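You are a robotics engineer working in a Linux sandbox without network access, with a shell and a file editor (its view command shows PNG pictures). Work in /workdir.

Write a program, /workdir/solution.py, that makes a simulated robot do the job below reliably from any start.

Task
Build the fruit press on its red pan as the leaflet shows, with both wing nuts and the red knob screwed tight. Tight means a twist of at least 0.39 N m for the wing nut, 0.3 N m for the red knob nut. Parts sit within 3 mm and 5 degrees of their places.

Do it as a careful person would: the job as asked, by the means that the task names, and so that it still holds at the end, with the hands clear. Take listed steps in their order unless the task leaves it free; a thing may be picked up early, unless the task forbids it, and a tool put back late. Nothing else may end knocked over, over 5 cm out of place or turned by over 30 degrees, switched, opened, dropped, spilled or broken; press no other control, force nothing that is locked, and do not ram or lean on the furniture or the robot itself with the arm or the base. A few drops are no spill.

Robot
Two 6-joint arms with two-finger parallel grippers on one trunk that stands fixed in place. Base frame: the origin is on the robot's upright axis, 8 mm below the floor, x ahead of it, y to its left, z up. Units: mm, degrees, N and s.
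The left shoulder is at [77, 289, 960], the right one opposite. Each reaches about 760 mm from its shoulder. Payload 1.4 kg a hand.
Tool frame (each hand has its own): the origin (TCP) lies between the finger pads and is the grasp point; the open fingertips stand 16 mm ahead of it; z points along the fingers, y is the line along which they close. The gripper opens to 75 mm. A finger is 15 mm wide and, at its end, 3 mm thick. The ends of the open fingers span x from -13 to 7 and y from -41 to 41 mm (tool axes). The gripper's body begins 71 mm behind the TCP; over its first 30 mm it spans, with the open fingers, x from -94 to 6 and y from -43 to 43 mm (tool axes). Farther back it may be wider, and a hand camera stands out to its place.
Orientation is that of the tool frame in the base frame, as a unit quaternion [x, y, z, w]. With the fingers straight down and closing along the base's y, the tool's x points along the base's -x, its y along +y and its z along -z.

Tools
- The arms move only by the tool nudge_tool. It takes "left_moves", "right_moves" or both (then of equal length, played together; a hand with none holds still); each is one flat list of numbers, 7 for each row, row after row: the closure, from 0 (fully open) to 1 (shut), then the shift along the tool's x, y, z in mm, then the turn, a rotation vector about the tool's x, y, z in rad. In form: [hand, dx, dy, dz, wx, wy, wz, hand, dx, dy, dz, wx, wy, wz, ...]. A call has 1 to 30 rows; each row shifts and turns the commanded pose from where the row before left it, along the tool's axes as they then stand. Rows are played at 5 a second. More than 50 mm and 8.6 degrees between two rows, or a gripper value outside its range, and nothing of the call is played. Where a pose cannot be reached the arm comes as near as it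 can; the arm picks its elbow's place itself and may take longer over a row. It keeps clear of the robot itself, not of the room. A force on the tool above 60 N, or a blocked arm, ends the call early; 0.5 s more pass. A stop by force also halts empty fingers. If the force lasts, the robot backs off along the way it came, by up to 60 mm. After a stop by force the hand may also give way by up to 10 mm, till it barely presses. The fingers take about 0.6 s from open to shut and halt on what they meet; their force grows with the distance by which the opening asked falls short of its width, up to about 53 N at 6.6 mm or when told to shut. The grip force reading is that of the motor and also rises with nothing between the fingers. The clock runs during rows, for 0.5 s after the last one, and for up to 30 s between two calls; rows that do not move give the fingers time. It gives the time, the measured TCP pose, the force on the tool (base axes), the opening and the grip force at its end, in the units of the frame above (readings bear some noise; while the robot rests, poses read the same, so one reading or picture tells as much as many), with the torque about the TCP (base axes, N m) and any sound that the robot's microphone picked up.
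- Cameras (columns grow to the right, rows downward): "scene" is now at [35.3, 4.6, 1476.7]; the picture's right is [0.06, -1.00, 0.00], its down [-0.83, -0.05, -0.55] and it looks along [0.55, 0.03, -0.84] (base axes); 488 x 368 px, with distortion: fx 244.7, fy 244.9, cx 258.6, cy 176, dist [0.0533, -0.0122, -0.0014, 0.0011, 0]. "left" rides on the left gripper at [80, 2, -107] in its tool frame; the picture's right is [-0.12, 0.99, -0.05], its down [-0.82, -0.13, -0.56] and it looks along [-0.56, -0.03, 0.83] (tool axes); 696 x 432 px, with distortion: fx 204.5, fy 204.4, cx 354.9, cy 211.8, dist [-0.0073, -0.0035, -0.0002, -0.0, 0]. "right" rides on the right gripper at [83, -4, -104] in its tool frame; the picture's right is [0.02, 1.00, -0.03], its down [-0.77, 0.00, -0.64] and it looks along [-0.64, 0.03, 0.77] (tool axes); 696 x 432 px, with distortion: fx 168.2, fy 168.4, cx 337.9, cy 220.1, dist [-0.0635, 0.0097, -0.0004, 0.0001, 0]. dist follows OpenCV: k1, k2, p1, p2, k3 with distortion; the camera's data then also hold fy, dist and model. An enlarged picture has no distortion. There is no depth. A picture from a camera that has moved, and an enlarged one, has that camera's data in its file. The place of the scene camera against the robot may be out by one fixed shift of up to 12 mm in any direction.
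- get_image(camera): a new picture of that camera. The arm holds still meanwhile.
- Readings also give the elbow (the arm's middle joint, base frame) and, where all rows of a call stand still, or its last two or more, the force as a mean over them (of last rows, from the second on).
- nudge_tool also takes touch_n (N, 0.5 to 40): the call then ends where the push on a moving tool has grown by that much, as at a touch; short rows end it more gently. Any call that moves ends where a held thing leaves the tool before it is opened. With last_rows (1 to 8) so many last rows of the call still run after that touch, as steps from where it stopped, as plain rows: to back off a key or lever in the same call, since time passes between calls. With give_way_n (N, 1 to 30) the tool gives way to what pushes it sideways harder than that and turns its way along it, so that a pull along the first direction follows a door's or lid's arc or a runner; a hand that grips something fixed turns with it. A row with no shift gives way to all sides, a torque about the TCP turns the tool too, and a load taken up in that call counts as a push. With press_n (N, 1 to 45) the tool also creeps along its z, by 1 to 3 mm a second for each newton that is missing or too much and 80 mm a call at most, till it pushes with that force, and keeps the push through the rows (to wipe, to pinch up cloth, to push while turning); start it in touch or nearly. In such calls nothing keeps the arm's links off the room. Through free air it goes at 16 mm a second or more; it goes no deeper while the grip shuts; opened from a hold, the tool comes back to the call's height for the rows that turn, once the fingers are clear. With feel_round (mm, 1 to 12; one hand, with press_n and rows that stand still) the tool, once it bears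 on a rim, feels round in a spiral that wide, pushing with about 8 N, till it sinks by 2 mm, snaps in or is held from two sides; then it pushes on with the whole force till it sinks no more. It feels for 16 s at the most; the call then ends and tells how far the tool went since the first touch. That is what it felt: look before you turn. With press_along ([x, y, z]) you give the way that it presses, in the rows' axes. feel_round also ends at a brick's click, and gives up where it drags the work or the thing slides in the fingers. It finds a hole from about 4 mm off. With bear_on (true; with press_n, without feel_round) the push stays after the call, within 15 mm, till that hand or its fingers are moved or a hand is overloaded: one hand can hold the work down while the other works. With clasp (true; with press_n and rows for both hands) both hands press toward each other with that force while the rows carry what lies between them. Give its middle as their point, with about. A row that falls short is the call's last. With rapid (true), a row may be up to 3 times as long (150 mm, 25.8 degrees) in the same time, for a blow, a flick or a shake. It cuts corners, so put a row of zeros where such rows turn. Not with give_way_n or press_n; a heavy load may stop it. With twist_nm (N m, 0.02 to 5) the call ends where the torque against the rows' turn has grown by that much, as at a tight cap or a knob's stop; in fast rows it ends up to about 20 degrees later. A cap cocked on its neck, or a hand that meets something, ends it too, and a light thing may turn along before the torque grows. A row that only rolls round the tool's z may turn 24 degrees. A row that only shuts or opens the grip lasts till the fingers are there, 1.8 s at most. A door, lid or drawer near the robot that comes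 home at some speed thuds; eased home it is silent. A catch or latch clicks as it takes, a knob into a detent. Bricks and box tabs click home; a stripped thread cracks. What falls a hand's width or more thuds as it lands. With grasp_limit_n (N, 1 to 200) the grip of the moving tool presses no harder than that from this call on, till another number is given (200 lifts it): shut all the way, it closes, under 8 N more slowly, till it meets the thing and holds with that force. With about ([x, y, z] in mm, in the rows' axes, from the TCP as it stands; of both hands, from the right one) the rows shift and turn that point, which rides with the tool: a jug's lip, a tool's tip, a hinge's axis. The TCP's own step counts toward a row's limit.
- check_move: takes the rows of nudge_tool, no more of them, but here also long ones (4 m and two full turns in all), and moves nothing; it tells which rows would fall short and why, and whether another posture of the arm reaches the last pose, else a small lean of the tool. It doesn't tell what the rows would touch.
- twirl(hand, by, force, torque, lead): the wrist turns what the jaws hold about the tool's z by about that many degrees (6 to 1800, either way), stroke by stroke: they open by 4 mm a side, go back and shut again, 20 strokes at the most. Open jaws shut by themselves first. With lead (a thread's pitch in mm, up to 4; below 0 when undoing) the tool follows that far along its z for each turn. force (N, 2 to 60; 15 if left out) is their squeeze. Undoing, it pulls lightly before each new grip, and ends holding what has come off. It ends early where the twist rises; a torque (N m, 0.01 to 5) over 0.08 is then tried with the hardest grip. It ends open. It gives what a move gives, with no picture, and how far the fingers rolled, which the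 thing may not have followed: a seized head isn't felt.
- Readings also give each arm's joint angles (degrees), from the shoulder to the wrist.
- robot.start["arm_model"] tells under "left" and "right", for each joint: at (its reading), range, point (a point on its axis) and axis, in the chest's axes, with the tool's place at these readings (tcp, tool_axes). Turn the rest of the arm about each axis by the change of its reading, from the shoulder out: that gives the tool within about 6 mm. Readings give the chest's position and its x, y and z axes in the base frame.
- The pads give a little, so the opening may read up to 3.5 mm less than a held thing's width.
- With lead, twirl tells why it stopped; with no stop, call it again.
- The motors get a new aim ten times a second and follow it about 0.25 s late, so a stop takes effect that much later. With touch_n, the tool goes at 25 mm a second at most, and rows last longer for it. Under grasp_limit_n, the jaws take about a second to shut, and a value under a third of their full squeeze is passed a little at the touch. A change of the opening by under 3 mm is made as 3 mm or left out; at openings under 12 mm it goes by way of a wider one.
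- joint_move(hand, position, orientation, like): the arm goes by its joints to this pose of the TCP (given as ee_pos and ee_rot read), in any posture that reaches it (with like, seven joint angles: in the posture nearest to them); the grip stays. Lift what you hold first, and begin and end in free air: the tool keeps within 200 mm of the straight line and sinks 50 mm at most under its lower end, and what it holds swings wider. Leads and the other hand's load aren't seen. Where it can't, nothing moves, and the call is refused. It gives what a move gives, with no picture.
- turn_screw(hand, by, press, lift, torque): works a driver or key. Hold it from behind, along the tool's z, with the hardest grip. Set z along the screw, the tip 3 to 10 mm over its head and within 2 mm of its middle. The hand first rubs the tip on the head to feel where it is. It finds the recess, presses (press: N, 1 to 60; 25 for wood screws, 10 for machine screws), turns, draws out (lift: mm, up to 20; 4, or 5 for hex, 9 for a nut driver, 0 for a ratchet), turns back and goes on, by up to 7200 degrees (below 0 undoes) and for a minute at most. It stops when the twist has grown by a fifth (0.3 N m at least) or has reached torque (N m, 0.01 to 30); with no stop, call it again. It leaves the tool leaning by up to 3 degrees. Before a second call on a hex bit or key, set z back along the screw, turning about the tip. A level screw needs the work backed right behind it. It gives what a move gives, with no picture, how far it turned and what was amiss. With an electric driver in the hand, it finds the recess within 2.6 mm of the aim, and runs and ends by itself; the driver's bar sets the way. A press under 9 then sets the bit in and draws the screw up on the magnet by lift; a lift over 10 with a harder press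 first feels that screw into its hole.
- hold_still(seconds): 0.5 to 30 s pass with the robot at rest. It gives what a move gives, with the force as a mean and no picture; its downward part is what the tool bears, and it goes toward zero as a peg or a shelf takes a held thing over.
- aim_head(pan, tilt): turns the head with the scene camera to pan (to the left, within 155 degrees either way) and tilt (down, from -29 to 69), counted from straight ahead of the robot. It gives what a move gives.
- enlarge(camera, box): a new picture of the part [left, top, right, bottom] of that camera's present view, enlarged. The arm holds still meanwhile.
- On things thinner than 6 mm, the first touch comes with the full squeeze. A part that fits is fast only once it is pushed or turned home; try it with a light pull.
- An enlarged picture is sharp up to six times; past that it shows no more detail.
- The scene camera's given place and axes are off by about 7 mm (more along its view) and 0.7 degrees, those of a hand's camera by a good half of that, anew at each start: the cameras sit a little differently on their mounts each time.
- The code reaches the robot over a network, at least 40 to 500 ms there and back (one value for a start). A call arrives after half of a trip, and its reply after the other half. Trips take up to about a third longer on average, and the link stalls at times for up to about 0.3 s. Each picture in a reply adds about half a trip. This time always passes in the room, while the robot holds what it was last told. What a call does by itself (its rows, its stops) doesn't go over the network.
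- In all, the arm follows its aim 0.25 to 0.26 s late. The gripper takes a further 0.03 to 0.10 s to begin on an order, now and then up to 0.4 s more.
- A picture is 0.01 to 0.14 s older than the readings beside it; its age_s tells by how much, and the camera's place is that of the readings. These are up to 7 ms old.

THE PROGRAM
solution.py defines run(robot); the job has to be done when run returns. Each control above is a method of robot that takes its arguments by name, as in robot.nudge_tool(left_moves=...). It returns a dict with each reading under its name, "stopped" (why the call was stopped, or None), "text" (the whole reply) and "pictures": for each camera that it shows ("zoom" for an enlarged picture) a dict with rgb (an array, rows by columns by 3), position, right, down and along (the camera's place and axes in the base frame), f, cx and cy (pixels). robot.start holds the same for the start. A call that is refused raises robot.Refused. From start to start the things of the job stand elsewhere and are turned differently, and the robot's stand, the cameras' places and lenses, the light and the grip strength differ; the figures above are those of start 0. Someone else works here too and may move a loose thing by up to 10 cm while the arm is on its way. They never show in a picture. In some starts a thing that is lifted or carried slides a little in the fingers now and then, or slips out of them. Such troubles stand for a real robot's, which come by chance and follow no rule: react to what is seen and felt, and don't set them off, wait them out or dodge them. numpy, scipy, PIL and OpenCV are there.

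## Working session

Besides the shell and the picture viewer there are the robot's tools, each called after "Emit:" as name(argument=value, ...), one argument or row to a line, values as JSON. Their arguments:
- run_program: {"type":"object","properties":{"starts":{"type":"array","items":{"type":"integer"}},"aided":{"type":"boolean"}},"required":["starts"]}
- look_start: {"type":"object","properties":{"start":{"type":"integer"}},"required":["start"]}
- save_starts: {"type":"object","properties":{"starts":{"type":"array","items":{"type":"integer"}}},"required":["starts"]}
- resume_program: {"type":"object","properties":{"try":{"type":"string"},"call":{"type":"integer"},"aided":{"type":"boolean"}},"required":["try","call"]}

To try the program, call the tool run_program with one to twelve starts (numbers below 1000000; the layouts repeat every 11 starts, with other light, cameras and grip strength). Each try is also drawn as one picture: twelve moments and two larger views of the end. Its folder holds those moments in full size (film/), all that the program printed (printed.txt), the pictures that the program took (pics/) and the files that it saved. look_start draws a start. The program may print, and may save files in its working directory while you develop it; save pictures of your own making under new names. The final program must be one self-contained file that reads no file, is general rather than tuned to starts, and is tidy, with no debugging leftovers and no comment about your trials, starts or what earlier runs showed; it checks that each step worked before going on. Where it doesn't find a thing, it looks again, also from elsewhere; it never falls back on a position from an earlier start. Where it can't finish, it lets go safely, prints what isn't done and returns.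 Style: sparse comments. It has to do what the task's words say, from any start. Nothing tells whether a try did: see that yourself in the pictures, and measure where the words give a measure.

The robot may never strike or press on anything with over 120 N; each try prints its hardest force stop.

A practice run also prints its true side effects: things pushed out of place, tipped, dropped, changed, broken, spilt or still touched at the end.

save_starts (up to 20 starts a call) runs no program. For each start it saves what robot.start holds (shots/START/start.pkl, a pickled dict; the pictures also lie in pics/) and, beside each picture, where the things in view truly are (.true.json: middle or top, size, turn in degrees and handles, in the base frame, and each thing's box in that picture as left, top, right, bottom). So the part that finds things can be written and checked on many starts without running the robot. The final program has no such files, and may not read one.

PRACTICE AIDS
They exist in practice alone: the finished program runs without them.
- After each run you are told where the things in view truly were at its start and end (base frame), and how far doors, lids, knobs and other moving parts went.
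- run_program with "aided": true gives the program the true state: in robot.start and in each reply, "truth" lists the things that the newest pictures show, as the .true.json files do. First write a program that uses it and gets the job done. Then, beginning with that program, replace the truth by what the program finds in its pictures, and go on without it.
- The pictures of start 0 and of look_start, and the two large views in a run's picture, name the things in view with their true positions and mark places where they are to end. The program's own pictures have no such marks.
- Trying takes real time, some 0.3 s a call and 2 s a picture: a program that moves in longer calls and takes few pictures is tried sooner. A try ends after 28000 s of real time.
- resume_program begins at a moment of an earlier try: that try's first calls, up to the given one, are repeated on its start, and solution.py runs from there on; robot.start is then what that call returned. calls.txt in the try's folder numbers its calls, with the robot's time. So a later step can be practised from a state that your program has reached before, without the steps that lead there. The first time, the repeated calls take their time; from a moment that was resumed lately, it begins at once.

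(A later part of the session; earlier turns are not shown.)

```bash
cd /workdir && cat src/head.py src/kin.py src/arm.py src/main.py
```

```text
"""Builds the fruit press shown on the leaflet."""
import contextlib
import functools
import itertools
from typing import NamedTuple

import cv2
import numpy as np
from scipy import ndimage, sparse
from scipy.spatial import ConvexHull
from scipy.spatial.distance import cdist
from scipy.spatial.transform import Rotation


UP = np.array([0.0, 0.0, 1.0])
SIDE = {"left": -1.0, "right": 1.0}


def norm(v):
    return np.linalg.norm(v, axis=-1)


def unit(v):
    return np.asarray(v, float) / norm(v)[..., None]


def rot(vec):
    return Rotation.from_rotvec(vec).as_matrix()


def rotvec(mat):
    return Rotation.from_matrix(mat).as_rotvec()


def about(axis, angle):
    i, j = (axis + 1) % 3, (axis + 2) % 3
    r = np.zeros(np.shape(angle) + (3, 3))
    r[..., axis, axis] = 1
    r[..., i, i] = r[..., j, j] = np.cos(angle)
    r[..., j, i], r[..., i, j] = np.sin(angle), -np.sin(angle)
    return r


rot_x, rot_y, rot_z = (functools.partial(about, axis) for axis in range(3))


def pose(p=(0, 0, 0), r=np.eye(3)):
    t = np.zeros(np.broadcast_shapes(np.shape(p)[:-1], r.shape[:-2]) + (4, 4))
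    t[..., :3, :3], t[..., :3, 3], t[..., 3, 3] = r, p, 1
    return t


inv = np.linalg.inv


def apply(t, points):
    return np.asarray(points, float) @ t[:3, :3].T + t[:3, 3]


def raised(t, height):
    return pose(np.multiply.outer(height, UP)) @ t


def nudged(t, step):
    """t shifted by step[:3] and turned by step[3:] about its own origin, in outer axes."""
    return pose(t[:3, 3] + step[:3], rot(step[3:6]) @ t[:3, :3])


def gap(a, b):
    """The step that takes b to a."""
    return np.r_[a[:3, 3] - b[:3, 3], rotvec(a[:3, :3] @ b[:3, :3].T)]


def wrap(a, period=2 * np.pi):
    return (a + period / 2) % period - period / 2


def yaw_of(place):
    return np.arctan2(place[1, 0] - place[0, 1], place[0, 0] + place[1, 1])


def tipped(place):
    return abs(place[2, 2]) < 0.95


def upright(point, yaw):
    return pose(point, rot_z(yaw))


def leaning(azimuth, tilt):
    """Tool axes with the fingers leaning by tilt towards azimuth and closing level."""
    return rot_z(azimuth) @ rot_y(np.pi - tilt)


UPPER, FORE, WRIST, REACH_Z, REACH_X = 264.0, 252.24, 74.0, 166.28, 44.02
BEND = np.radians(103.76)


def base_of(hand):
    return np.array([60.0, -300.0 * SIDE[hand], 960.0])


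def chain(hand, q):
    """Tool pose, joint points and joint axes; q is in the right arm's convention."""
    q = np.moveaxis(q, -1, 0)
    column = rot_z(q[0])
    out, n, up = np.moveaxis(column, -1, 0)
    wrist = column @ rot_y(q[1] + q[2] + q[3])
    links = [base_of(hand) + 0 * out, 20 * out, UPPER * (column @ rot_y(q[1]))[..., 2],
             FORE * (column @ rot_y(q[1] + q[2] - BEND))[..., 0], WRIST * wrist[..., 2], 0 * out]
    points = np.cumsum(np.stack(links, axis=-2), axis=-2)
    r = wrist @ rot_x(q[4]) @ rot_z(q[5])
    return (pose(points[..., 5, :] + r @ [REACH_X, 0, REACH_Z], r), points,
            np.stack([up, n, n, n, wrist[..., 0], r[..., 2]], axis=-2))


def fk(hand, q):
    return chain(hand, q)[0]


def ik(hand, t):
    """Joint angles (elbow up) and the shoulder-to-wrist span."""
    r = t[..., :3, :3]
    x, y, z = np.moveaxis(t[..., :3, 3] - r @ [REACH_X, 0, REACH_Z] - base_of(hand), -1, 0)
    yaw = np.arctan2(y, x)
    r = rot_z(-yaw) @ r
    dip = np.arctan2(r[..., 0, 2], r[..., 2, 2]) % (2 * np.pi)
    r = rot_y(-dip) @ r
    a, b = np.hypot(x, y) - 20 - WRIST * np.sin(dip), z - WRIST * np.cos(dip)
    span = np.hypot(a, b)
    fold = np.arccos(np.clip((span ** 2 - UPPER ** 2 - FORE ** 2) / (2 * UPPER * FORE), -1, 1))
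    shoulder = np.arctan2(a, b) - np.arctan2(FORE * np.sin(fold), UPPER + FORE * np.cos(fold))
    elbow = BEND - np.pi / 2 + fold
    return np.stack([yaw, shoulder, elbow, wrap(dip - shoulder - elbow), np.arctan2(-r[..., 1, 2], r[..., 2, 2]),
                     np.arctan2(-r[..., 0, 1], r[..., 0, 0])], axis=-1), span


def read_joints(hand, reply):
    a = np.radians(np.delete(reply[hand + "_joint angles"], 2))
    a[4] -= np.pi / 2
    a[[0, 4, 5]] *= SIDE[hand]
    return a


def read_pose(hand, reply):
    return pose(reply[hand + "_ee_pos"], Rotation.from_quat(reply[hand + "_ee_rot"]).as_matrix())


class Trouble(Exception):
    """A step didn't work."""


PLAY = np.radians(0.09)
DRAG = np.radians([0.21, 0.25, 0.13, 0.13, 0.24, 0.25])
STIFFNESS = np.array([75, 75, 75, 10, 10, 10])
CREEP = np.radians(0.05)
RUN_UP = np.radians([0.2, 0, 0, 0, 0.4, 0.4])
JOINT_LOW = np.radians([-140, -60, 28, -85, -80, -115])
JOINT_HIGH = np.radians([140, 110, 168, 85, 80, 115])
STAND_FRONT, STAND_TOP = 166.0, 861.0


def sag(hand, q):
    """How far the links hang beyond the motors' readings."""
    tool, points, axes = chain(hand, q)
    masses = [(1, 1.5, (points[1] + points[2]) / 2), (2, 1.0, (points[2] + points[3]) / 2),
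              (3, 0.45, points[3]), (4, 0.4, points[4]), (5, 1.0, points[4] + 60 * tool[:3, 2])]
    torque = np.zeros(6)
    for last, mass, at in masses:
        lever = at - points[:last + 1]
        torque[:last + 1] += 0.00981 * mass * (axes[:last + 1, 1] * lever[:, 0] - axes[:last + 1, 0] * lever[:, 1])
    angles = torque * [0, 0.035, 0, 0.29, 0.6, 0]
    angles[4] += 0.1 * np.tanh(torque[4] / 0.05)
    return np.radians(angles)


def fused_joints(hand, reply):
    """Joint angles from the rounded joint and pose readings together."""
    q = read_joints(hand, reply)
    tool, points, axes = chain(hand, q)
    jacobian = np.vstack([np.cross(axes, tool[:3, 3] - points).T, axes.T, np.eye(6)])
    weight = 1 / np.r_[[0.12] * 3, [0.0007] * 3, [0.0006] * 6]
    miss = np.r_[gap(read_pose(hand, reply), tool), np.zeros(6)]
    return q + np.linalg.lstsq(jacobian * weight[:, None], miss * weight, rcond=None)[0]


def camera_pose(picture):
    u, _, v = np.linalg.svd(np.column_stack([picture["right"], picture["down"], picture["along"]]))
    return pose(picture["position"], u @ v)


def eased(count):
    """Fractions of a path that start and end slowly."""
    speed = np.minimum(1, np.minimum(np.arange(1, count + 1), np.arange(count, 0, -1)) / 2.5)
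    return np.cumsum(speed) / speed.sum()


class Arm:
    """One arm: what it is told, what it reads, and the calibrated model of where it truly is."""

    def __init__(self, rig, hand):
        self.rig, self.hand = rig, hand
        start = rig.robot.start
        self.q = self.wish = fused_joints(hand, start)
        self.aim = self.goal = fk(hand, self.q)
        self.offset, self.base = np.zeros(6), np.eye(4)
        self.mount = inv(self.aim) @ camera_pose(start["pictures"][hand])
        self.palm = palm_shape(self.mount[:3, 3])
        self.bias, self.way = np.zeros(6), np.zeros(6)
        self.slack, self.closure, self.width = 0.0, 0.0, start[hand + "_width"]
        self.force, self.torque = np.zeros(3), np.zeros(3)

    @property
    def other(self):
        return next(arm for arm in self.rig.arms.values() if arm is not self)

    def true_joints(self, q, slack=0.0):
        return q + self.offset + sag(self.hand, q + self.offset) + [slack, 0, 0, 0, 0, 0]

    def true_pose(self, q, slack=0.0):
        return self.base @ fk(self.hand, self.true_joints(q, slack))

    def tool(self):
        return self.true_pose(self.q, self.slack)

    def posture(self, tool):
        return ik(self.hand, inv(self.base) @ tool)

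    def joints_for(self, tool):
        q = self.posture(tool)[0]
        return q - self.offset - sag(self.hand, q)

    def margin(self, tool):
        """Degrees left to the nearest joint limit or to full stretch; negative when out of reach."""
        q = self.posture(tool)[0] - self.offset
        return np.degrees(np.minimum(q - JOINT_LOW, JOINT_HIGH - q).min(axis=-1))

    def skin(self, opening):
        """Points all over the hand."""
        return np.vstack([self.palm.skin] + [apply(at, shape.skin) for shape, at in jaws(np.eye(4), opening)])

    def spared(self, q):
        """The nearest motor angles that keep the hand as far from the robot's stand as the robot demands."""
        tool = fk(self.hand, q + self.bias)
        if tool[0, 3] > 350:
            return q
        x, y, z = apply(tool, self.skin(self.width)).T
        inside = (x < STAND_FRONT) & (np.abs(y) < 440) & (z > STAND_TOP - 80) & (z < STAND_TOP)
        out, up = STAND_FRONT - x[inside].min(initial=STAND_FRONT), STAND_TOP - z[inside].min(initial=STAND_TOP)
        return ik(self.hand, pose([out, 0, 0] if out < up else up * UP) @ tool)[0] - self.bias if out else q

    def links(self, tool):
        """Points along the middle of the upper arm, the forearm and the wrist."""
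        _, points, axes = chain(self.hand, self.posture(tool)[0])
        shoulder, elbow, bend, wrist = np.moveaxis(points[..., 1:5, :], -2, 0)
        ends = [(shoulder, elbow), (elbow, bend), (bend, wrist), (wrist - 60 * axes[..., 4, :], wrist + 60 * axes[..., 4, :])]
        return apply(self.base, np.concatenate([np.linspace(a, b, 8, axis=-2) for a, b in ends], axis=-2)[..., 3:, :])

    def balls(self, tool):
        """Middles and radii of balls that enclose the arm and its hand."""
        hand = np.array([[0, 0, 0, 35], [-20, 0, -30, 45], [-15, 0, -70, 52], [-70, 0, -70, 52], [-44, 0, -120, 40],
                         [35, 0, -120, 25], [*self.mount[:3, 3] - 12 * UP, 30]])
        links = self.links(tool)
        middles = hand[:, :3] @ np.swapaxes(tool[..., :3, :3], -1, -2) + tool[..., None, :3, 3]
        return np.concatenate([links, middles], axis=-2), np.r_[[65] * links.shape[-2], hand[:, 3]]

    def room(self, tools, balls):
        """For each tool pose, how far the arm would be from the other arm's balls."""
        middles, radii = self.balls(tools)
        apart = (cdist(middles.reshape(-1, 3), balls[0]) - balls[1]).min(axis=1)
        return (apart.reshape(middles.shape[:-1]) - radii).min(axis=-1)

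    def blocks(self):
        tool = self.tool()
        return jaws(tool, self.width) + [(self.palm, tool)] + [(LINK, pose(p)) for p in self.links(tool)[::2]]

    def note(self, reply, passed=()):
        q = fused_joints(self.hand, reply)
        last = self.q[0]
        for angle in [a for a in passed if abs(a - q[0]) > 6 * PLAY] + [q[0]]:
            self.slack = float(np.clip(self.slack - (angle - last), -PLAY, PLAY))
            last = angle
        self.q = q
        self.width = reply[self.hand + "_width"]
        self.force = np.array(reply[self.hand + "_ft_force"])
        self.torque = np.array(reply[self.hand + "_ft_torque"])

    def trim(self):
        """Puts part of the joints' present lag down to their load, so that further rows make up for it."""
        lag = self.wish - self.q - [self.slack, 0, 0, 0, 0, 0]
        self.bias = self.bias + np.clip(lag * np.interp(np.abs(lag), [0.003, 0.015], [0.35, 0.9]), -0.04, 0.04)

    def unload(self):
        """Forgets what was put down to a load."""
        self.bias = self.bias.clip(-0.007, 0.007)

    def run(self, joints, rest=1, opening=None, **options):
        """Sets the jaws, then plays motor joint angles, leading each joint by its friction; tells why it stopped, if it did."""
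        robot, joints = self.rig.robot, list(joints) + [joints[-1]] * rest
        for first in range(0, len(joints), 29):
            rows, batch, before = [], joints[first:first + 29], (self.aim, self.wish, self.way, self.closure)
            if opening is not None and not first:
                self.closure = float(np.clip(1 - opening / 75, 0, 1))
                rows = [self.closure] + [0] * 6
            for q in map(self.spared, batch):
                self.way = np.where(np.abs(q - self.wish) > CREEP, np.sign(q - self.wish), self.way)
                step = inv(self.aim) @ fk(self.hand, q + self.bias + DRAG * self.way)
                shift, turn = step[:3, 3].round(1), rotvec(step[:3, :3]).round(3)
                rows += [self.closure, *shift, *turn]
                self.aim, self.wish = self.aim @ pose(shift, rot(turn)), q
            try:
                reply = robot.nudge_tool(**{self.hand + "_moves": [float(x) for x in rows]}, **options)
            except robot.Refused as refusal:
                self.aim, self.wish, self.way, self.closure = before
                raise Trouble(f"a move was refused ({refusal})")
            self.rig.note(reply, self, [q[0] for q in batch])
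            stopped = reply["stopped"] or ""
            amiss = "out of reach" in reply["text"] or "leant on" in reply["text"] or "force" in stopped or "block" in stopped
            if amiss or stopped:
                self.aim, self.wish, self.goal = fk(self.hand, self.q), self.q, self.tool()
                self.bias, self.way = np.zeros(6), np.zeros(6)
            if amiss:
                with contextlib.suppress(robot.Refused):
                    self.rig.note(robot.joint_move(hand=self.hand, position=reply[self.hand + "_ee_pos"],
                                                   orientation=reply[self.hand + "_ee_rot"],
                                                   like=reply[self.hand + "_joint angles"]))
                raise Trouble("the arm fell short or touched something")
            if stopped:
                return stopped
        return None

    def rows(self, path, speed=38.0, turn=0.115):
        """Motor joint angles along path(0..1), within so many mm and rad a row."""
        marks = np.linspace(0, 1, 31)
        poses = fk(self.hand, np.array([path(s) for s in marks]))
        steps = np.array([gap(b, a) for a, b in zip(poses, poses[1:])])
        total = np.r_[0, np.cumsum(np.maximum(norm(steps[:, :3]) / speed, norm(steps[:, 3:]) / turn) + 1e-6)]
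        count = int(np.ceil(total[-1] + min(1.8, total[-1] * 1.2) + 0.01))
        return [path(s) for s in np.interp(eased(count) * total[-1], total, marks)]

    def line(self, start, end, speed=38.0):
        step = gap(end, start)
        return self.rows(lambda s: self.joints_for(nudged(start, s * step)), speed)

    def through(self, stops):
        marks = np.linspace(0, 1, len(stops))
        return self.rows(lambda s: np.array([np.interp(s, marks, angles) for angles in np.transpose(stops)]))

    def swing(self, q, **options):
        """Straight in joint space to the given motor angles."""
        self.goal = self.true_pose(q)
        return self.run(self.through([self.wish, q]), **options)

    def glide(self, target, speed=20.0, **options):
        """In a straight line to a true tool pose."""
        start, self.goal = self.true_pose(self.wish), target
        return self.run(self.line(start, target, speed), **options)

    def miss(self, points=None):
        """How far points that ride with the tool still are from these goals."""
        points = self.goal[:3, 3] if points is None else points
        return points - apply(self.tool() @ inv(self.goal), points)

    def settle(self, target, within=0.8, points=None):
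        """Brings the tool down to a pose in free air, each joint always from the same side."""
        self.goal, q = target, self.joints_for(target)
        back = self.joints_for(raised(target, 8)) + RUN_UP - q
        for count in range(4):
            self.trim()
            stopped = self.run(self.through([self.wish, q + back]) + [q + back * s for s in (1, 0.6, 0.3, 0.1, 0)], 0)
            if stopped or (count and norm(self.miss()) > 10):
                self.unload()
                raise Trouble("the hand met something")
            if norm(self.miss(points) * [1, 1, 0.3]).max() < within:
                break

    def lead(self, point, force, torque=(0, 0, 0)):
        """By how much the joints must be told to go on to exert a force at a point, and a torque."""
        _, points, axes = chain(self.hand, self.true_joints(self.q))
        return ((np.cross(point - apply(self.base, points), force) / 1000 + torque) * axes).sum(axis=1) / STIFFNESS

    def shake(self, point, force):
        """Where the tool is held up above its goal, bears straight down on a point and rocks."""
        resting = self.joints_for(raised(self.goal, -self.miss(point)[2]))
        pushes = [0 * UP, -UP / 3, -2 * UP / 3, *np.tile(polygon(0.22, -1, 6), (2, 1)), -2 * UP / 3, -UP / 3]
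        return self.run([resting + self.lead(point, force * push) for push in pushes] + [self.wish])

    def relax(self):
        """Stops pushing against whatever holds the tool."""
        self.glide(self.tool())

    def open_to(self, width, rest=0):
        return self.run([self.wish], rest, width)


class Rig:
    """The robot: both arms and the scene camera."""

    def __init__(self, robot):
        self.robot = robot
        self.arms = {hand: Arm(self, hand) for hand in SIDE}
        self.scene = camera_pose(robot.start["pictures"]["scene"])
        self.lens = {name: {k: v for k, v in picture.items() if k != "rgb"} | {"size": picture["rgb"].shape[1::-1]}
                     for name, picture in robot.start["pictures"].items()}
        self.reply = robot.start

    def note(self, reply, mover=None, passed=()):
        self.reply = reply
        for arm in self.arms.values():
            arm.note(reply, passed if arm is mover else ())

    def camera(self, name):
        return self.scene if name == "scene" else self.arms[name].tool() @ self.arms[name].mount

    def rebase(self, change):
        self.scene = change @ self.scene
        for arm in self.arms.values():
            arm.base = change @ arm.base
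            arm.goal = arm.true_pose(arm.wish)


def finish(job, planner, seat):
    """Fills a seat, and screws its part tight if it is a nut."""
    if all(thing.seat is not seat for thing in job.world.things):
        job.fill(planner, seat)
    if seat.kind in TIGHT:
        Screwing(job, next(thing for thing in job.world.things if thing.seat is seat)).run()


def run(robot):
    job, undone = Job(robot), [seat.kind for group in seats(1) for seat in group]
    try:
        job.persist(job.survey)
        for group in seats(job.world.size):
            planner = Planner(job.rig, job.world, group[0].kind)
            for seat in planner.order(group):
                job.persist(lambda: finish(job, planner, seat))
                job.persist(job.straighten)
                undone.pop(0)
    except Trouble as trouble:
        print(f"The press is not finished, as {trouble}. Not done: {', '.join(undone)}.")
    if job.world.things:
        with contextlib.suppress(Trouble):
            job.persist(job.free_hands)
```

```bash
cd /workdir && cat src/job.py
```

```text
CAMERAS = ("scene", *SIDE)
HOVER, ATTEMPTS = 8.0, 7
THREAD = {"nut": 5.0, "knob": 5.0}
FEEL = {"knob": (13, 9)}


class Eyes:
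    """Everything that is found out by looking."""

    def __init__(self, rig, world):
        self.rig, self.world = rig, world
        self.bench = box_around(rig, "scene", self.space([[230, -600], [850, 600]]), 6)

    def space(self, area):
        return np.vstack([oblong(*np.ravel(area, "F"), self.world.table + z) for z in (0, 90)])

    def overview(self):
        return mosaic(self.rig, *self.bench, 950)

    def survey(self):
        rig, world = self.rig, self.world
        world.things.clear()
        shots, scene = tour(rig), self.overview()
        world.clutter = calibrate(rig, shots, scene)
        for arm, _, _, view in shots:
            tool = view.pose @ inv(arm.mount)
            view.blocks = jaws(tool, arm.width) + [(arm.palm, tool)]
        views = [scene] + [view for _, _, _, view in shots]
        world.find_plinth(views)
        for view in views:
            view.blocks.append((PLINTH, world.plinth))
        world.find_pan(scene, views)
        rig.rebase(world.level(views))
        for kinds in ALIKE[:3]:
            world.find(kinds, views, BENCH, 0.4)
        rig.rebase(world.level(views))
        for least, spare in (0.47, 5), (0.36, 25):
            for kinds in ALIKE:
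                world.find(kinds, views, BENCH, least, spare)
        return views

    def blocks(self):
        return [(PLINTH, self.world.plinth)] + [block for arm in self.rig.arms.values() for block in arm.blocks()]

    def look(self, points, names=CAMERAS):
        """Enlarged views of the points from those cameras that face them."""
        rig, views, blocks = self.rig, [], self.blocks()
        for name in names:
            x, y, depth = apply(inv(rig.camera(name)), points.mean(axis=0))
            if name == "scene" or np.all(np.abs([x, y]) * rig.lens[name]["f"] < 0.6 * depth * np.array(rig.lens[name]["size"])):
                views.append(enlarged(rig, name, *box_around(rig, name, points, 6)))
                views[-1].blocks = blocks
        return views

    def anchor(self, views, far=False):
        """Follows the press if it has moved, and corrects each view so that the press fits it."""
        world = self.world
        press, blocks, place = world.press(), world.blocks(*world.built()), world.pan.pose
        places = place @ upright([0, 0, 0], np.radians(np.arange(-45, 46, 3) if far else [0, -2, 2, -4, 4]))
        starts = [place, *hunches(press, places, views, *((3, 42, 3) if far else (1.5, 10, 2)), blocks)]
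        spread = [5, 5, 0.5 if len(views) == len(CAMERAS) else 0.01, 1e-4, 1e-4, 0.05]
        fit = likeliest(press, starts, views, spread, blocks, widths=(3, 2, 1.2, 0.7)[not far:])
        separately = lambda at: [refine(press, at, [view], [0.8] * 3 + [0.004] * 3, blocks, (2.5, 1.5, 0.8, 0.5), view.pose)
                                 for view in views]
        if fit.quality > 0.35 - 0.03 * world.doubt("pan", place):
            if norm(gap(fit.pose, place) * [1, 1, 1, 0, 0, 90]) > 1.6 and fit.seen > 0.3:
                world.move_press(place := fit.pose)
        elif np.median([seen.quality for seen in separately(place)]) < 0.45:
            world.letdowns.append(("pan", place))
            raise Trouble("the press is not where it was")
        for view, seen in zip(views, () if far else separately(place)):
            view.pose = place @ inv(seen.pose) @ view.pose
        return fit

    def in_hand(self, arm, thing, views, scope):
        """Where a held part is; it can only have slid and turned between the pads."""
        frame, blocks = arm.tool() @ pose(PAD), self.world.blocks(thing)
        step = 2.5 / norm(thing.corners() - frame[:3, 3]).max()
        places = frame @ pose(r=rot_y(np.arange(-5 * scope, 5 * scope + 1) * step)) @ inv(frame) @ thing.pose
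        starts = [*raised(thing.pose, [0, -2.5, -5]),
                  *hunches(thing.shape, places, views, 1.2, 4 + 6 * scope, 2 + scope, blocks, frame[:3, ::2].T)]
        return likeliest(thing.shape, starts, views, [3, 1.5, 3, 0.03, 0.06, 0.03], blocks, frame=frame)

    def standing(self, thing, views):
        """Where a part is that should be within a few millimetres of its last place."""
        blocks, places, lean = self.world.blocks(thing), thing.variants(1), 0.03 if tipped(thing.pose) else 0.004
        starts = [thing.pose, *hunches(thing.shape, places, views, 1.2, 5, 2, blocks)]
        return likeliest(thing.shape, starts, views, [2, 2, 0.7, lean, lean, 0.1 if len(places) > 1 else 1e-4], blocks)

    def astray(self, things, arm):
        """Those of the parts that have plainly left their place."""
        views = self.look(np.vstack([thing.around(5) for thing in things]), (arm.hand, "scene"))
        fits = {thing: self.standing(thing, views) for thing in things if not self.world.doubt(thing.kind, thing.pose)}
        return [thing for thing, fit in fits.items() if fit.quality < 0.25 and fit.seen > 0.5]

    def seated(self, thing, spot, names=CAMERAS):
        """Where a part is that should have slid down to a spot on the press."""
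        place, own = self.world.pan.pose @ spot, inv(self.world.pan.pose) @ thing.pose
        views = self.look(np.vstack([apply(place, thing.shape.corners) - 15 * UP, thing.corners() + 25 * UP]), names)
        self.anchor(views)
        place, own, blocks = self.world.pan.pose @ spot, self.world.pan.pose @ own, self.world.blocks(thing)
        starts = [*raised(place, np.arange(0, 26, 2.5)), own]
        if thing.kind == "nut":
            places = (raised(place, np.arange(-1, 9, 1.5))[:, None] @ upright([0, 0, 0], turns("nut", 6))).reshape(-1, 4, 4)
            starts = [own, *places[np.argsort(-scan(thing.shape, places, views, 1.0, 1).max(axis=(1, 2)))[:6]]]
        return likeliest(thing.shape, starts, views, [0.5, 0.5, 2, 0.02, 0.02, 0.1 if thing.kind == "nut" else 0.02], blocks)

    def askew(self, staves):
        """Those of the staves that have tipped against a wall of their pocket."""
        world, found = self.world, []
        views = self.look(np.vstack([world.pan.corners(), *[thing.around(15) for thing in staves]]))
        self.anchor(views)
        for thing in staves:
            starts = world.pan.pose @ thing.seat.place @ pose(r=rot_x(np.radians([0, -6.5, 6.5])))
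            straight, *others = [refine(thing.shape, start, views, [0.5] * 3 + [0.01] * 3, world.blocks(thing)) for start in starts]
            fit = max(others, key=merit)
            if merit(fit) > max(merit(straight) + 0.06, 0.28):
                thing.pose = fit.pose
                found.append(thing)
        return found


class Job:
    def __init__(self, robot):
        self.rig, self.world = Rig(robot), World()
        self.eyes = Eyes(self.rig, self.world)
        self.move = self.grip = self.spot = self.last = None

    def target(self, height=0.0):
        return raised(self.world.pan.pose @ self.spot, height)

    def tips(self, height):
        """Where the points of the held part should be that have to find their way in."""
        two = self.move.thing.kind in ("ring", "hoop", "beam")
        return apply(self.target(height), [[-ROD, 0, 0], [ROD, 0, 0]] if two else [[0, 0, 0]])

    def holding(self):
        """Follows the held part, and tells whether the jaws still stand at its width."""
        arm = self.move.arm
        self.move.thing.pose = arm.tool() @ inv(self.grip)
        return -5 < arm.width - self.move.grasp.width < 3.5

    def check(self, stopped=None):
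        if self.move and not self.holding():
            raise Trouble(f"the {self.move.thing.kind} is not in the fingers as it should be")
        if stopped:
            raise Trouble(f"the arm was stopped ({stopped})")

    def travel(self, arm, target):
        points, load = arm.skin(max(arm.width, 75 * (1 - arm.closure))), None
        if self.move and self.move.arm is arm:
            load = self.move.thing
            points = np.vstack([points, apply(inv(self.grip), load.shape.skin)])
        else:
            arm.unload()
        balls = arm.other.balls(arm.other.tool())
        rows = route(arm, Relief(self.world, load), balls, arm.true_pose(arm.wish), target, points)
        arm.goal = target
        self.check(arm.run(rows))

    def withdraw(self, arm, work=()):
        if norm(gap(target := lookout(arm, self.world, work), arm.tool())[:3]) > 30:
            self.travel(arm, target)
            arm.open_to(75)

    def stand_by(self):
        across = max(self.rig.arms.values(), key=lambda arm: SIDE[arm.hand] * arm.tool()[1, 3])
        with contextlib.suppress(Trouble):
            self.withdraw(across)
        self.withdraw(across.other)
        self.withdraw(across)

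    def descend(self, arm, target, height):
        """Brings the open fingers straight down to a pose."""
        arm.settle(raised(target, height), 1.5)
        free = arm.force
        arm.trim()
        self.check(arm.glide(raised(target, 3), 10))
        for _ in range(3):
            arm.trim()
            self.check(arm.glide(target, 2))
            if norm(arm.miss()) < 2.5 or norm(arm.force - free) > 7:
                break
        if norm(arm.miss()) > 6:
            raise Trouble("the fingers have met something")

    def approach(self, arm, target):
        """Goes to a pose among the loose parts, making sure on the way down that none of them has been moved."""
        near = [thing for thing in self.world.loose() if norm(thing.at[:2] - target[:2, 3]) < 260]
        overlap = max(thing.corners()[:, 2].max() for thing in near) - apply(target, arm.skin(75))[:, 2].min()
        for stop in [*drawn_in(arm, raised(target, [overlap + 12])), target][int(overlap < 0):]:
            self.travel(arm, stop)
            if arm.force[2] > 7 and arm.miss()[2] < -10:
                raise Trouble("the hand has come down on something")
            for thing in self.eyes.astray(near, arm):
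                self.last = thing, thing.pose
                raise Trouble(f"a {thing.kind} has been moved")

    def pick(self, move):
        arm, thing, grasp = move.arm, move.thing, move.grasp
        self.withdraw(arm.other, [move.source @ grasp.tool, move.target @ grasp.tool])
        self.last, thing.pose = (thing, move.source), move.source
        height = thing.corners()[:, 2].max() - apply(thing.pose @ grasp.approach, PAD)[2] + 20
        arm.open_to(grasp.opening)
        self.approach(arm, raised(thing.pose, height) @ grasp.approach)
        fit = self.eyes.standing(thing, self.eyes.look(thing.around(10), (arm.hand, "scene")))
        if fit.quality < 0.39 - 0.04 * self.world.doubt(thing.kind, thing.pose):
            raise Trouble(f"the {thing.kind} is no longer where it was")
        thing.pose = fit.pose
        self.descend(arm, thing.pose @ grasp.approach, height)
        arm.open_to(0, 2)
        slip = arm.miss() @ arm.goal[:3, :3] * [1, 0, 1]
        self.move, self.grip, self.spot = move, grasp.tool @ pose(-slip), inv(self.world.pan.pose) @ move.target
        if not self.holding():
            self.move = None
            arm.open_to(grasp.opening, 1)
            raise Trouble(f"the fingers have missed the {thing.kind}")
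        overhang = self.world.plinth[0, 3] + 12 - thing.corners()[:, 0].min()
        for shift in (8 * UP, [overhang, 0, 4]) if overhang > 0 else ():
            self.check(arm.glide(pose(shift) @ arm.goal, 5))

    def sight(self, anchored=True):
        """Measures how the part sits in the hand, and tells whether it has slid there."""
        arm, thing = self.move.arm, self.move.thing
        self.check()
        for scope, least in (1, 0.38), (3, 0.25):
            views = self.eyes.look(np.vstack([thing.corners() + scope * shift for shift in [*polygon(12, -25, 4), 5 * UP]]))
            if anchored:
                self.eyes.anchor(views)
            fit = self.eyes.in_hand(arm, thing, views, scope)
            if merit(fit) > least:
                change = gap(pose(-PAD) @ inv(self.grip) @ inv(fit.pose) @ arm.tool() @ pose(PAD), np.eye(4))
                thing.pose, self.grip = fit.pose, inv(fit.pose) @ arm.tool()
                return norm(change * [1, 0, 1, 0, 55, 0]) > 5
        raise Trouble(f"the {thing.kind} can't be seen in the fingers")

    def sink(self, height, speed, within):
        """Lowers the part to a height above its target, shaking it if it hangs; tells whether it got there."""
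        arm, tips = self.move.arm, self.tips(height)
        self.check(arm.glide(self.target(height) @ self.grip, speed))
        if -arm.miss(tips)[:, 2].min() > within:
            self.check(arm.shake(tips.mean(axis=0), 4))
        return -arm.miss(tips)[:, 2].min() < within

    def aim(self, height, within=0.8):
        """Holds the part over its target."""
        self.move.arm.settle(self.target(height) @ self.grip, within, self.tips(height))

    def let_go(self):
        arm, thing, width = self.move.arm, self.move.thing, self.move.grasp.width
        self.move = None
        arm.open_to(ajar(max(width, arm.width)), 1)
        depth = thing.corners()[:, 2].max() - apply(arm.tool(), PAD)[2]
        self.check(arm.glide(drawn_in(arm, raised(arm.goal, [depth + 22]))[0], 10))

    def reachable(self, relief, rise, drop):
        """After a slide in the fingers, how far above its target the part has to be let go."""
        (cost,), (short,) = rate(self.move.arm, relief, self.target([0]) @ self.grip, self.move.grasp.width + 3, rise, drop + 4)
        if np.isinf(cost):
            raise Trouble(f"the {self.move.thing.kind} has slid too far in the fingers")
        return short

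    def put_down(self):
        """Stands the part on the table."""
        thing, slid = self.move.thing, False
        self.travel(self.move.arm, self.target(25) @ self.grip)
        with contextlib.suppress(Trouble):
            slid = self.sight(False)
        if slid:
            self.reachable(Relief(self.world, thing, self.target()), 20, 0)
        self.aim(12, 2)
        self.sink(-2.5, 4, 15)
        self.let_go()
        thing.pose = self.target()

    def insert(self, seat):
        """Feeds the held part into its seat, trying again a little to one side if it lands on an edge."""
        move, short = self.move, self.move.short
        depth, within = FEEL.get(seat.kind, (10, 5))
        self.travel(move.arm, self.target(seat.entry + HOVER + 6) @ self.grip)
        for probe in np.vstack([np.zeros((2, 3)), polygon(2, 0, 6)[[0, 3, 1, 4, 2, 5]]]):
            if self.sight():
                short = self.reachable(Relief(self.world, move.thing), seat.entry + HOVER, seat.drop)
                self.aim(seat.entry + HOVER, 2)
                self.sight()
            self.grip = pose(probe) @ self.grip
            self.aim(seat.entry + HOVER)
            height = seat.entry - depth if seat.kind in THREAD else max(seat.entry - depth, short)
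            if self.sink(height, 4, within):
                break
            self.sink(seat.entry + HOVER, 8, 15)
        else:
            raise Trouble(f"the {seat.kind} doesn't go in")
        end = THREAD.get(seat.kind, short if short > 0.5 else -1.5)
        for height in np.linspace(height, end, int(np.ceil((height - end) / 40)) + 1)[1:]:
            if not self.sink(height, 10, 6):
                self.sight()
                if not self.sink(height, 10, 6):
                    move.arm.relax()
                    break
        self.let_go()

    def fill(self, planner, seat):
        """Brings a part to the seat, by way of a stop if the grasp has to be changed."""
        world = self.world
        loose = [thing for thing in world.of(seat.kind) if not thing.seat]
        if not loose:
            raise Trouble(f"no {seat.kind} is to be found")
        for _ in range(ATTEMPTS):
            move, direct = planner.next_move(loose, seat)
            try:
                self.pick(move)
                if direct:
                    self.insert(seat)
                    break
                self.put_down()
            except Trouble:
                planner.shun(move.grasp)
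                raise
        else:
            raise Trouble(f"no grasp on the {seat.kind} lets it be put in")
        thing, fit = move.thing, self.eyes.seated(move.thing, self.spot)
        thing.pose, doubt = fit.pose, world.doubt(seat.kind, fit.pose)
        if merit(fit) < 0.3 - 0.05 * doubt or world.proud(thing, seat) > 1.5 * THREAD.get(seat.kind, 0) + 2.7 + doubt:
            raise Trouble(f"the {seat.kind} doesn't sit in its place")
        thing.seat, self.last = seat, None
        self.withdraw(move.arm)

    def straighten(self):
        """Pushes upright any stave that has come to lean."""
        staves = [thing for thing in self.world.of("stave") if thing.seat]
        for _ in range(ATTEMPTS):
            askew = staves and self.eyes.askew(staves)
            if not askew:
                return
            arm, start, end = prod(self.rig, self.world, askew[0])
            self.withdraw(arm.other, [start, end])
            arm.open_to(0)
            self.travel(arm, raised(start, 25))
            self.descend(arm, start, 20)
            self.check(arm.glide(end, 1.5) or arm.glide(start, 8))
            askew[0].pose = self.world.pan.pose @ askew[0].seat.place
            self.withdraw(arm)
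        raise Trouble("a stave keeps leaning")

    def free_hands(self):
        """Stands whatever is held on the table and brings both hands clear."""
        if self.move and (self.holding() or self.move.arm.width > 3):
            self.move = self.move._replace(grasp=self.move.grasp._replace(width=self.move.arm.width + 1))
            self.spot = inv(self.world.pan.pose) @ refuge(self.world, self.move, self.grip)
            self.put_down()
        self.move = None
        for arm in self.rig.arms.values():
            if arm.closure == 1 and arm.width > 1:
                arm.relax()
                arm.open_to(arm.width + 10, 1)
        self.stand_by()

    def seek(self, spots, views):
        """Looks for missing parts around the spots and then all over the table, from afar and from closer by."""
        world, arms = self.world, self.rig.arms
        for spot, side in itertools.product([*spots, *itertools.product((690, 330), (-430, -10, 410))], (0, -1, 1)):
            if not any(map(world.missing, COUNTS)):
                break
            area = (np.array(spot[:2]) + [[-210], [210]]).clip(*BENCH)
            arm = arms["left" if spot[1] > 0 else "right"]
            if side:
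                self.withdraw(arm.other)
                self.travel(arm, vantage(arm, world, np.r_[area.mean(axis=0), world.table], side))
            views = views + self.eyes.look(self.eyes.space(area), [arm.hand] if side else SIDE)
            for kinds in ALIKE:
                world.find(kinds, views, area, 0.42, 10, bool(world.backdrop))
        for lying, kinds in itertools.product((bool(world.backdrop), True), ALIKE):
            world.find(kinds, views, BENCH, 0.3, 20, lying)

    def survey(self):
        """Calibrates the arms and finds all parts."""
        views = self.eyes.survey()
        self.seek([], views)
        for kind in COUNTS:
            if not self.world.of(kind):
                raise Trouble(f"no {kind} is to be found")
        self.world.tidy()
        self.world.find_flats(views[0])
        self.world.remember(views[0])

    def recover(self):
        """Frees the hands, and finds the press and every loose part anew."""
        world, eyes = self.world, self.eyes
        suspect, source = self.last or (None, None)
        if suspect:
            world.letdowns.append((suspect.kind, source))
        self.free_hands()
        views = [eyes.overview(), *eyes.look((suspect or world.pan).around(60), SIDE)]
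        views[0].blocks, views[0].fresh = eyes.blocks(), world.changes(views[0])
        eyes.anchor(views, far=True)
        lost = []
        for thing in world.loose():
            fit = eyes.standing(thing, views)
            if thing is suspect and fit.quality > 0.44 + 0.06 * (fit.seen < 1) + 0.04 * world.doubt(thing.kind, fit.pose) and fit.seen > 0.15:
                thing.pose = fit.pose
            elif thing is suspect or (fit.quality < 0.4 and fit.seen > 0.5):
                lost.append((thing, fit))
        for thing, _ in lost:
            world.things.remove(thing)
        self.last = None
        self.seek([thing.at for thing, _ in lost], views)
        world.things += [thing for thing, fit in lost if world.missing(thing.kind) and merit(fit) > 0.2]

    def persist(self, step):
        """Tries a step again, after a new look at everything, until it works."""
        for attempt in range(ATTEMPTS):
            try:
                if attempt and self.world.backdrop:
                    self.recover()
                return step()
            except Trouble:
                if attempt == ATTEMPTS - 1:
                    raise
```

```bash
cd /workdir && cat dev/tplan2.py; (time timeout 550 python3 dev/tplan2.py 0 5 6 8) 2>&1 | tail -30
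```

```text
import os; os.environ['OPENBLAS_NUM_THREADS']='1'
import sys,time; sys.path.insert(0,'/workdir/dev')
from util import *
for s in map(int,sys.argv[1:]):
    rig,w=offline(s); out=[]; t0=time.time(); at={a:lookout(a,w) for a in rig.arms.values()}
    for group in seats(w.size):
        kind=group[0].kind; P=Planner(rig,w,kind)
        for seat in P.order(group):
            for i in range(3):
                try: m,direct=P.next_move([t for t in w.of(kind) if not t.seat],seat)
                except Trouble as e: out.append(f'{kind} FAIL'); break
                a=m.arm; t=m.thing; t.pose=m.source; g=m.grasp; out.append(f"{kind[:2] if direct else '>'}")
                at[a.other]=lookout(a.other,w,[m.source@g.tool,m.target@g.tool]); B=a.other.balls(at[a.other])
                h=t.corners()[:,2].max()-apply(t.pose@g.approach,PAD)[2]+20; target=raised(t.pose,h)@g.approach
                near=[x for x in w.loose() if norm(x.at[:2]-target[:2,3])<260]
                ov=max(x.corners()[:,2].max() for x in near)-apply(target,a.skin(75))[:,2].min(); cur=at[a]
                for stop in [*drawn_in(a,raised(target,[ov+12])),target][int(ov<0):]:
                    try: n=len(route(a,Relief(w),B,cur,stop,a.skin(g.opening))); cur=stop
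                    except Trouble: out[-1]+=' NOROUTE%d'%(stop is target)
                    if stop is not target: out[-1]+=f' {ov+12:.0f}/{norm(stop[:2,3]-target[:2,3]):.0f}'
                at[a]=lookout(a,w) if direct else raised(m.target@g.tool,50)
                t.pose=m.target
                if direct: t.seat=seat; break
    print(s,f'{time.time()-t0:.0f}s','|'.join(out),flush=True)
0 41s ri|st 32/0|st 32/0|> 32/0|st 36/0|st 25/0|st 98/0|st|> 25/0|st 35/0|> 44/0|st 35/0|lo 84/0|> 62/0|lo 69/0|ho|pl|sh|sh|be|nu|>|nu|ha|kn
5 15s ri|st 31/0|st 34/0|st 31/1|st|st|st|st|st 26/0|lo 75/0|lo 68/0|ho|pl|sh|sh|be|nu|nu|ha|kn
6 17s ri|st 32/0|st 32/0|st|st 31/0|st 33/0|st|st|st|lo 68/0|lo 92/0|ho|pl|sh|sh 66/0|be|nu|nu|ha|kn
8 38s ri 88/0|st 36/0|st 55/0|> 32/0|st 37/0|st 33/0|st 55/0|st|>|st 37/0|> 46/0|st 37/0|lo 95/0|lo 89/0|ho|pl|sh|>|sh 66/0|be|>|nu|nu|ha|kn

real	1m51.967s
user	1m51.677s
sys	0m0.280s
```

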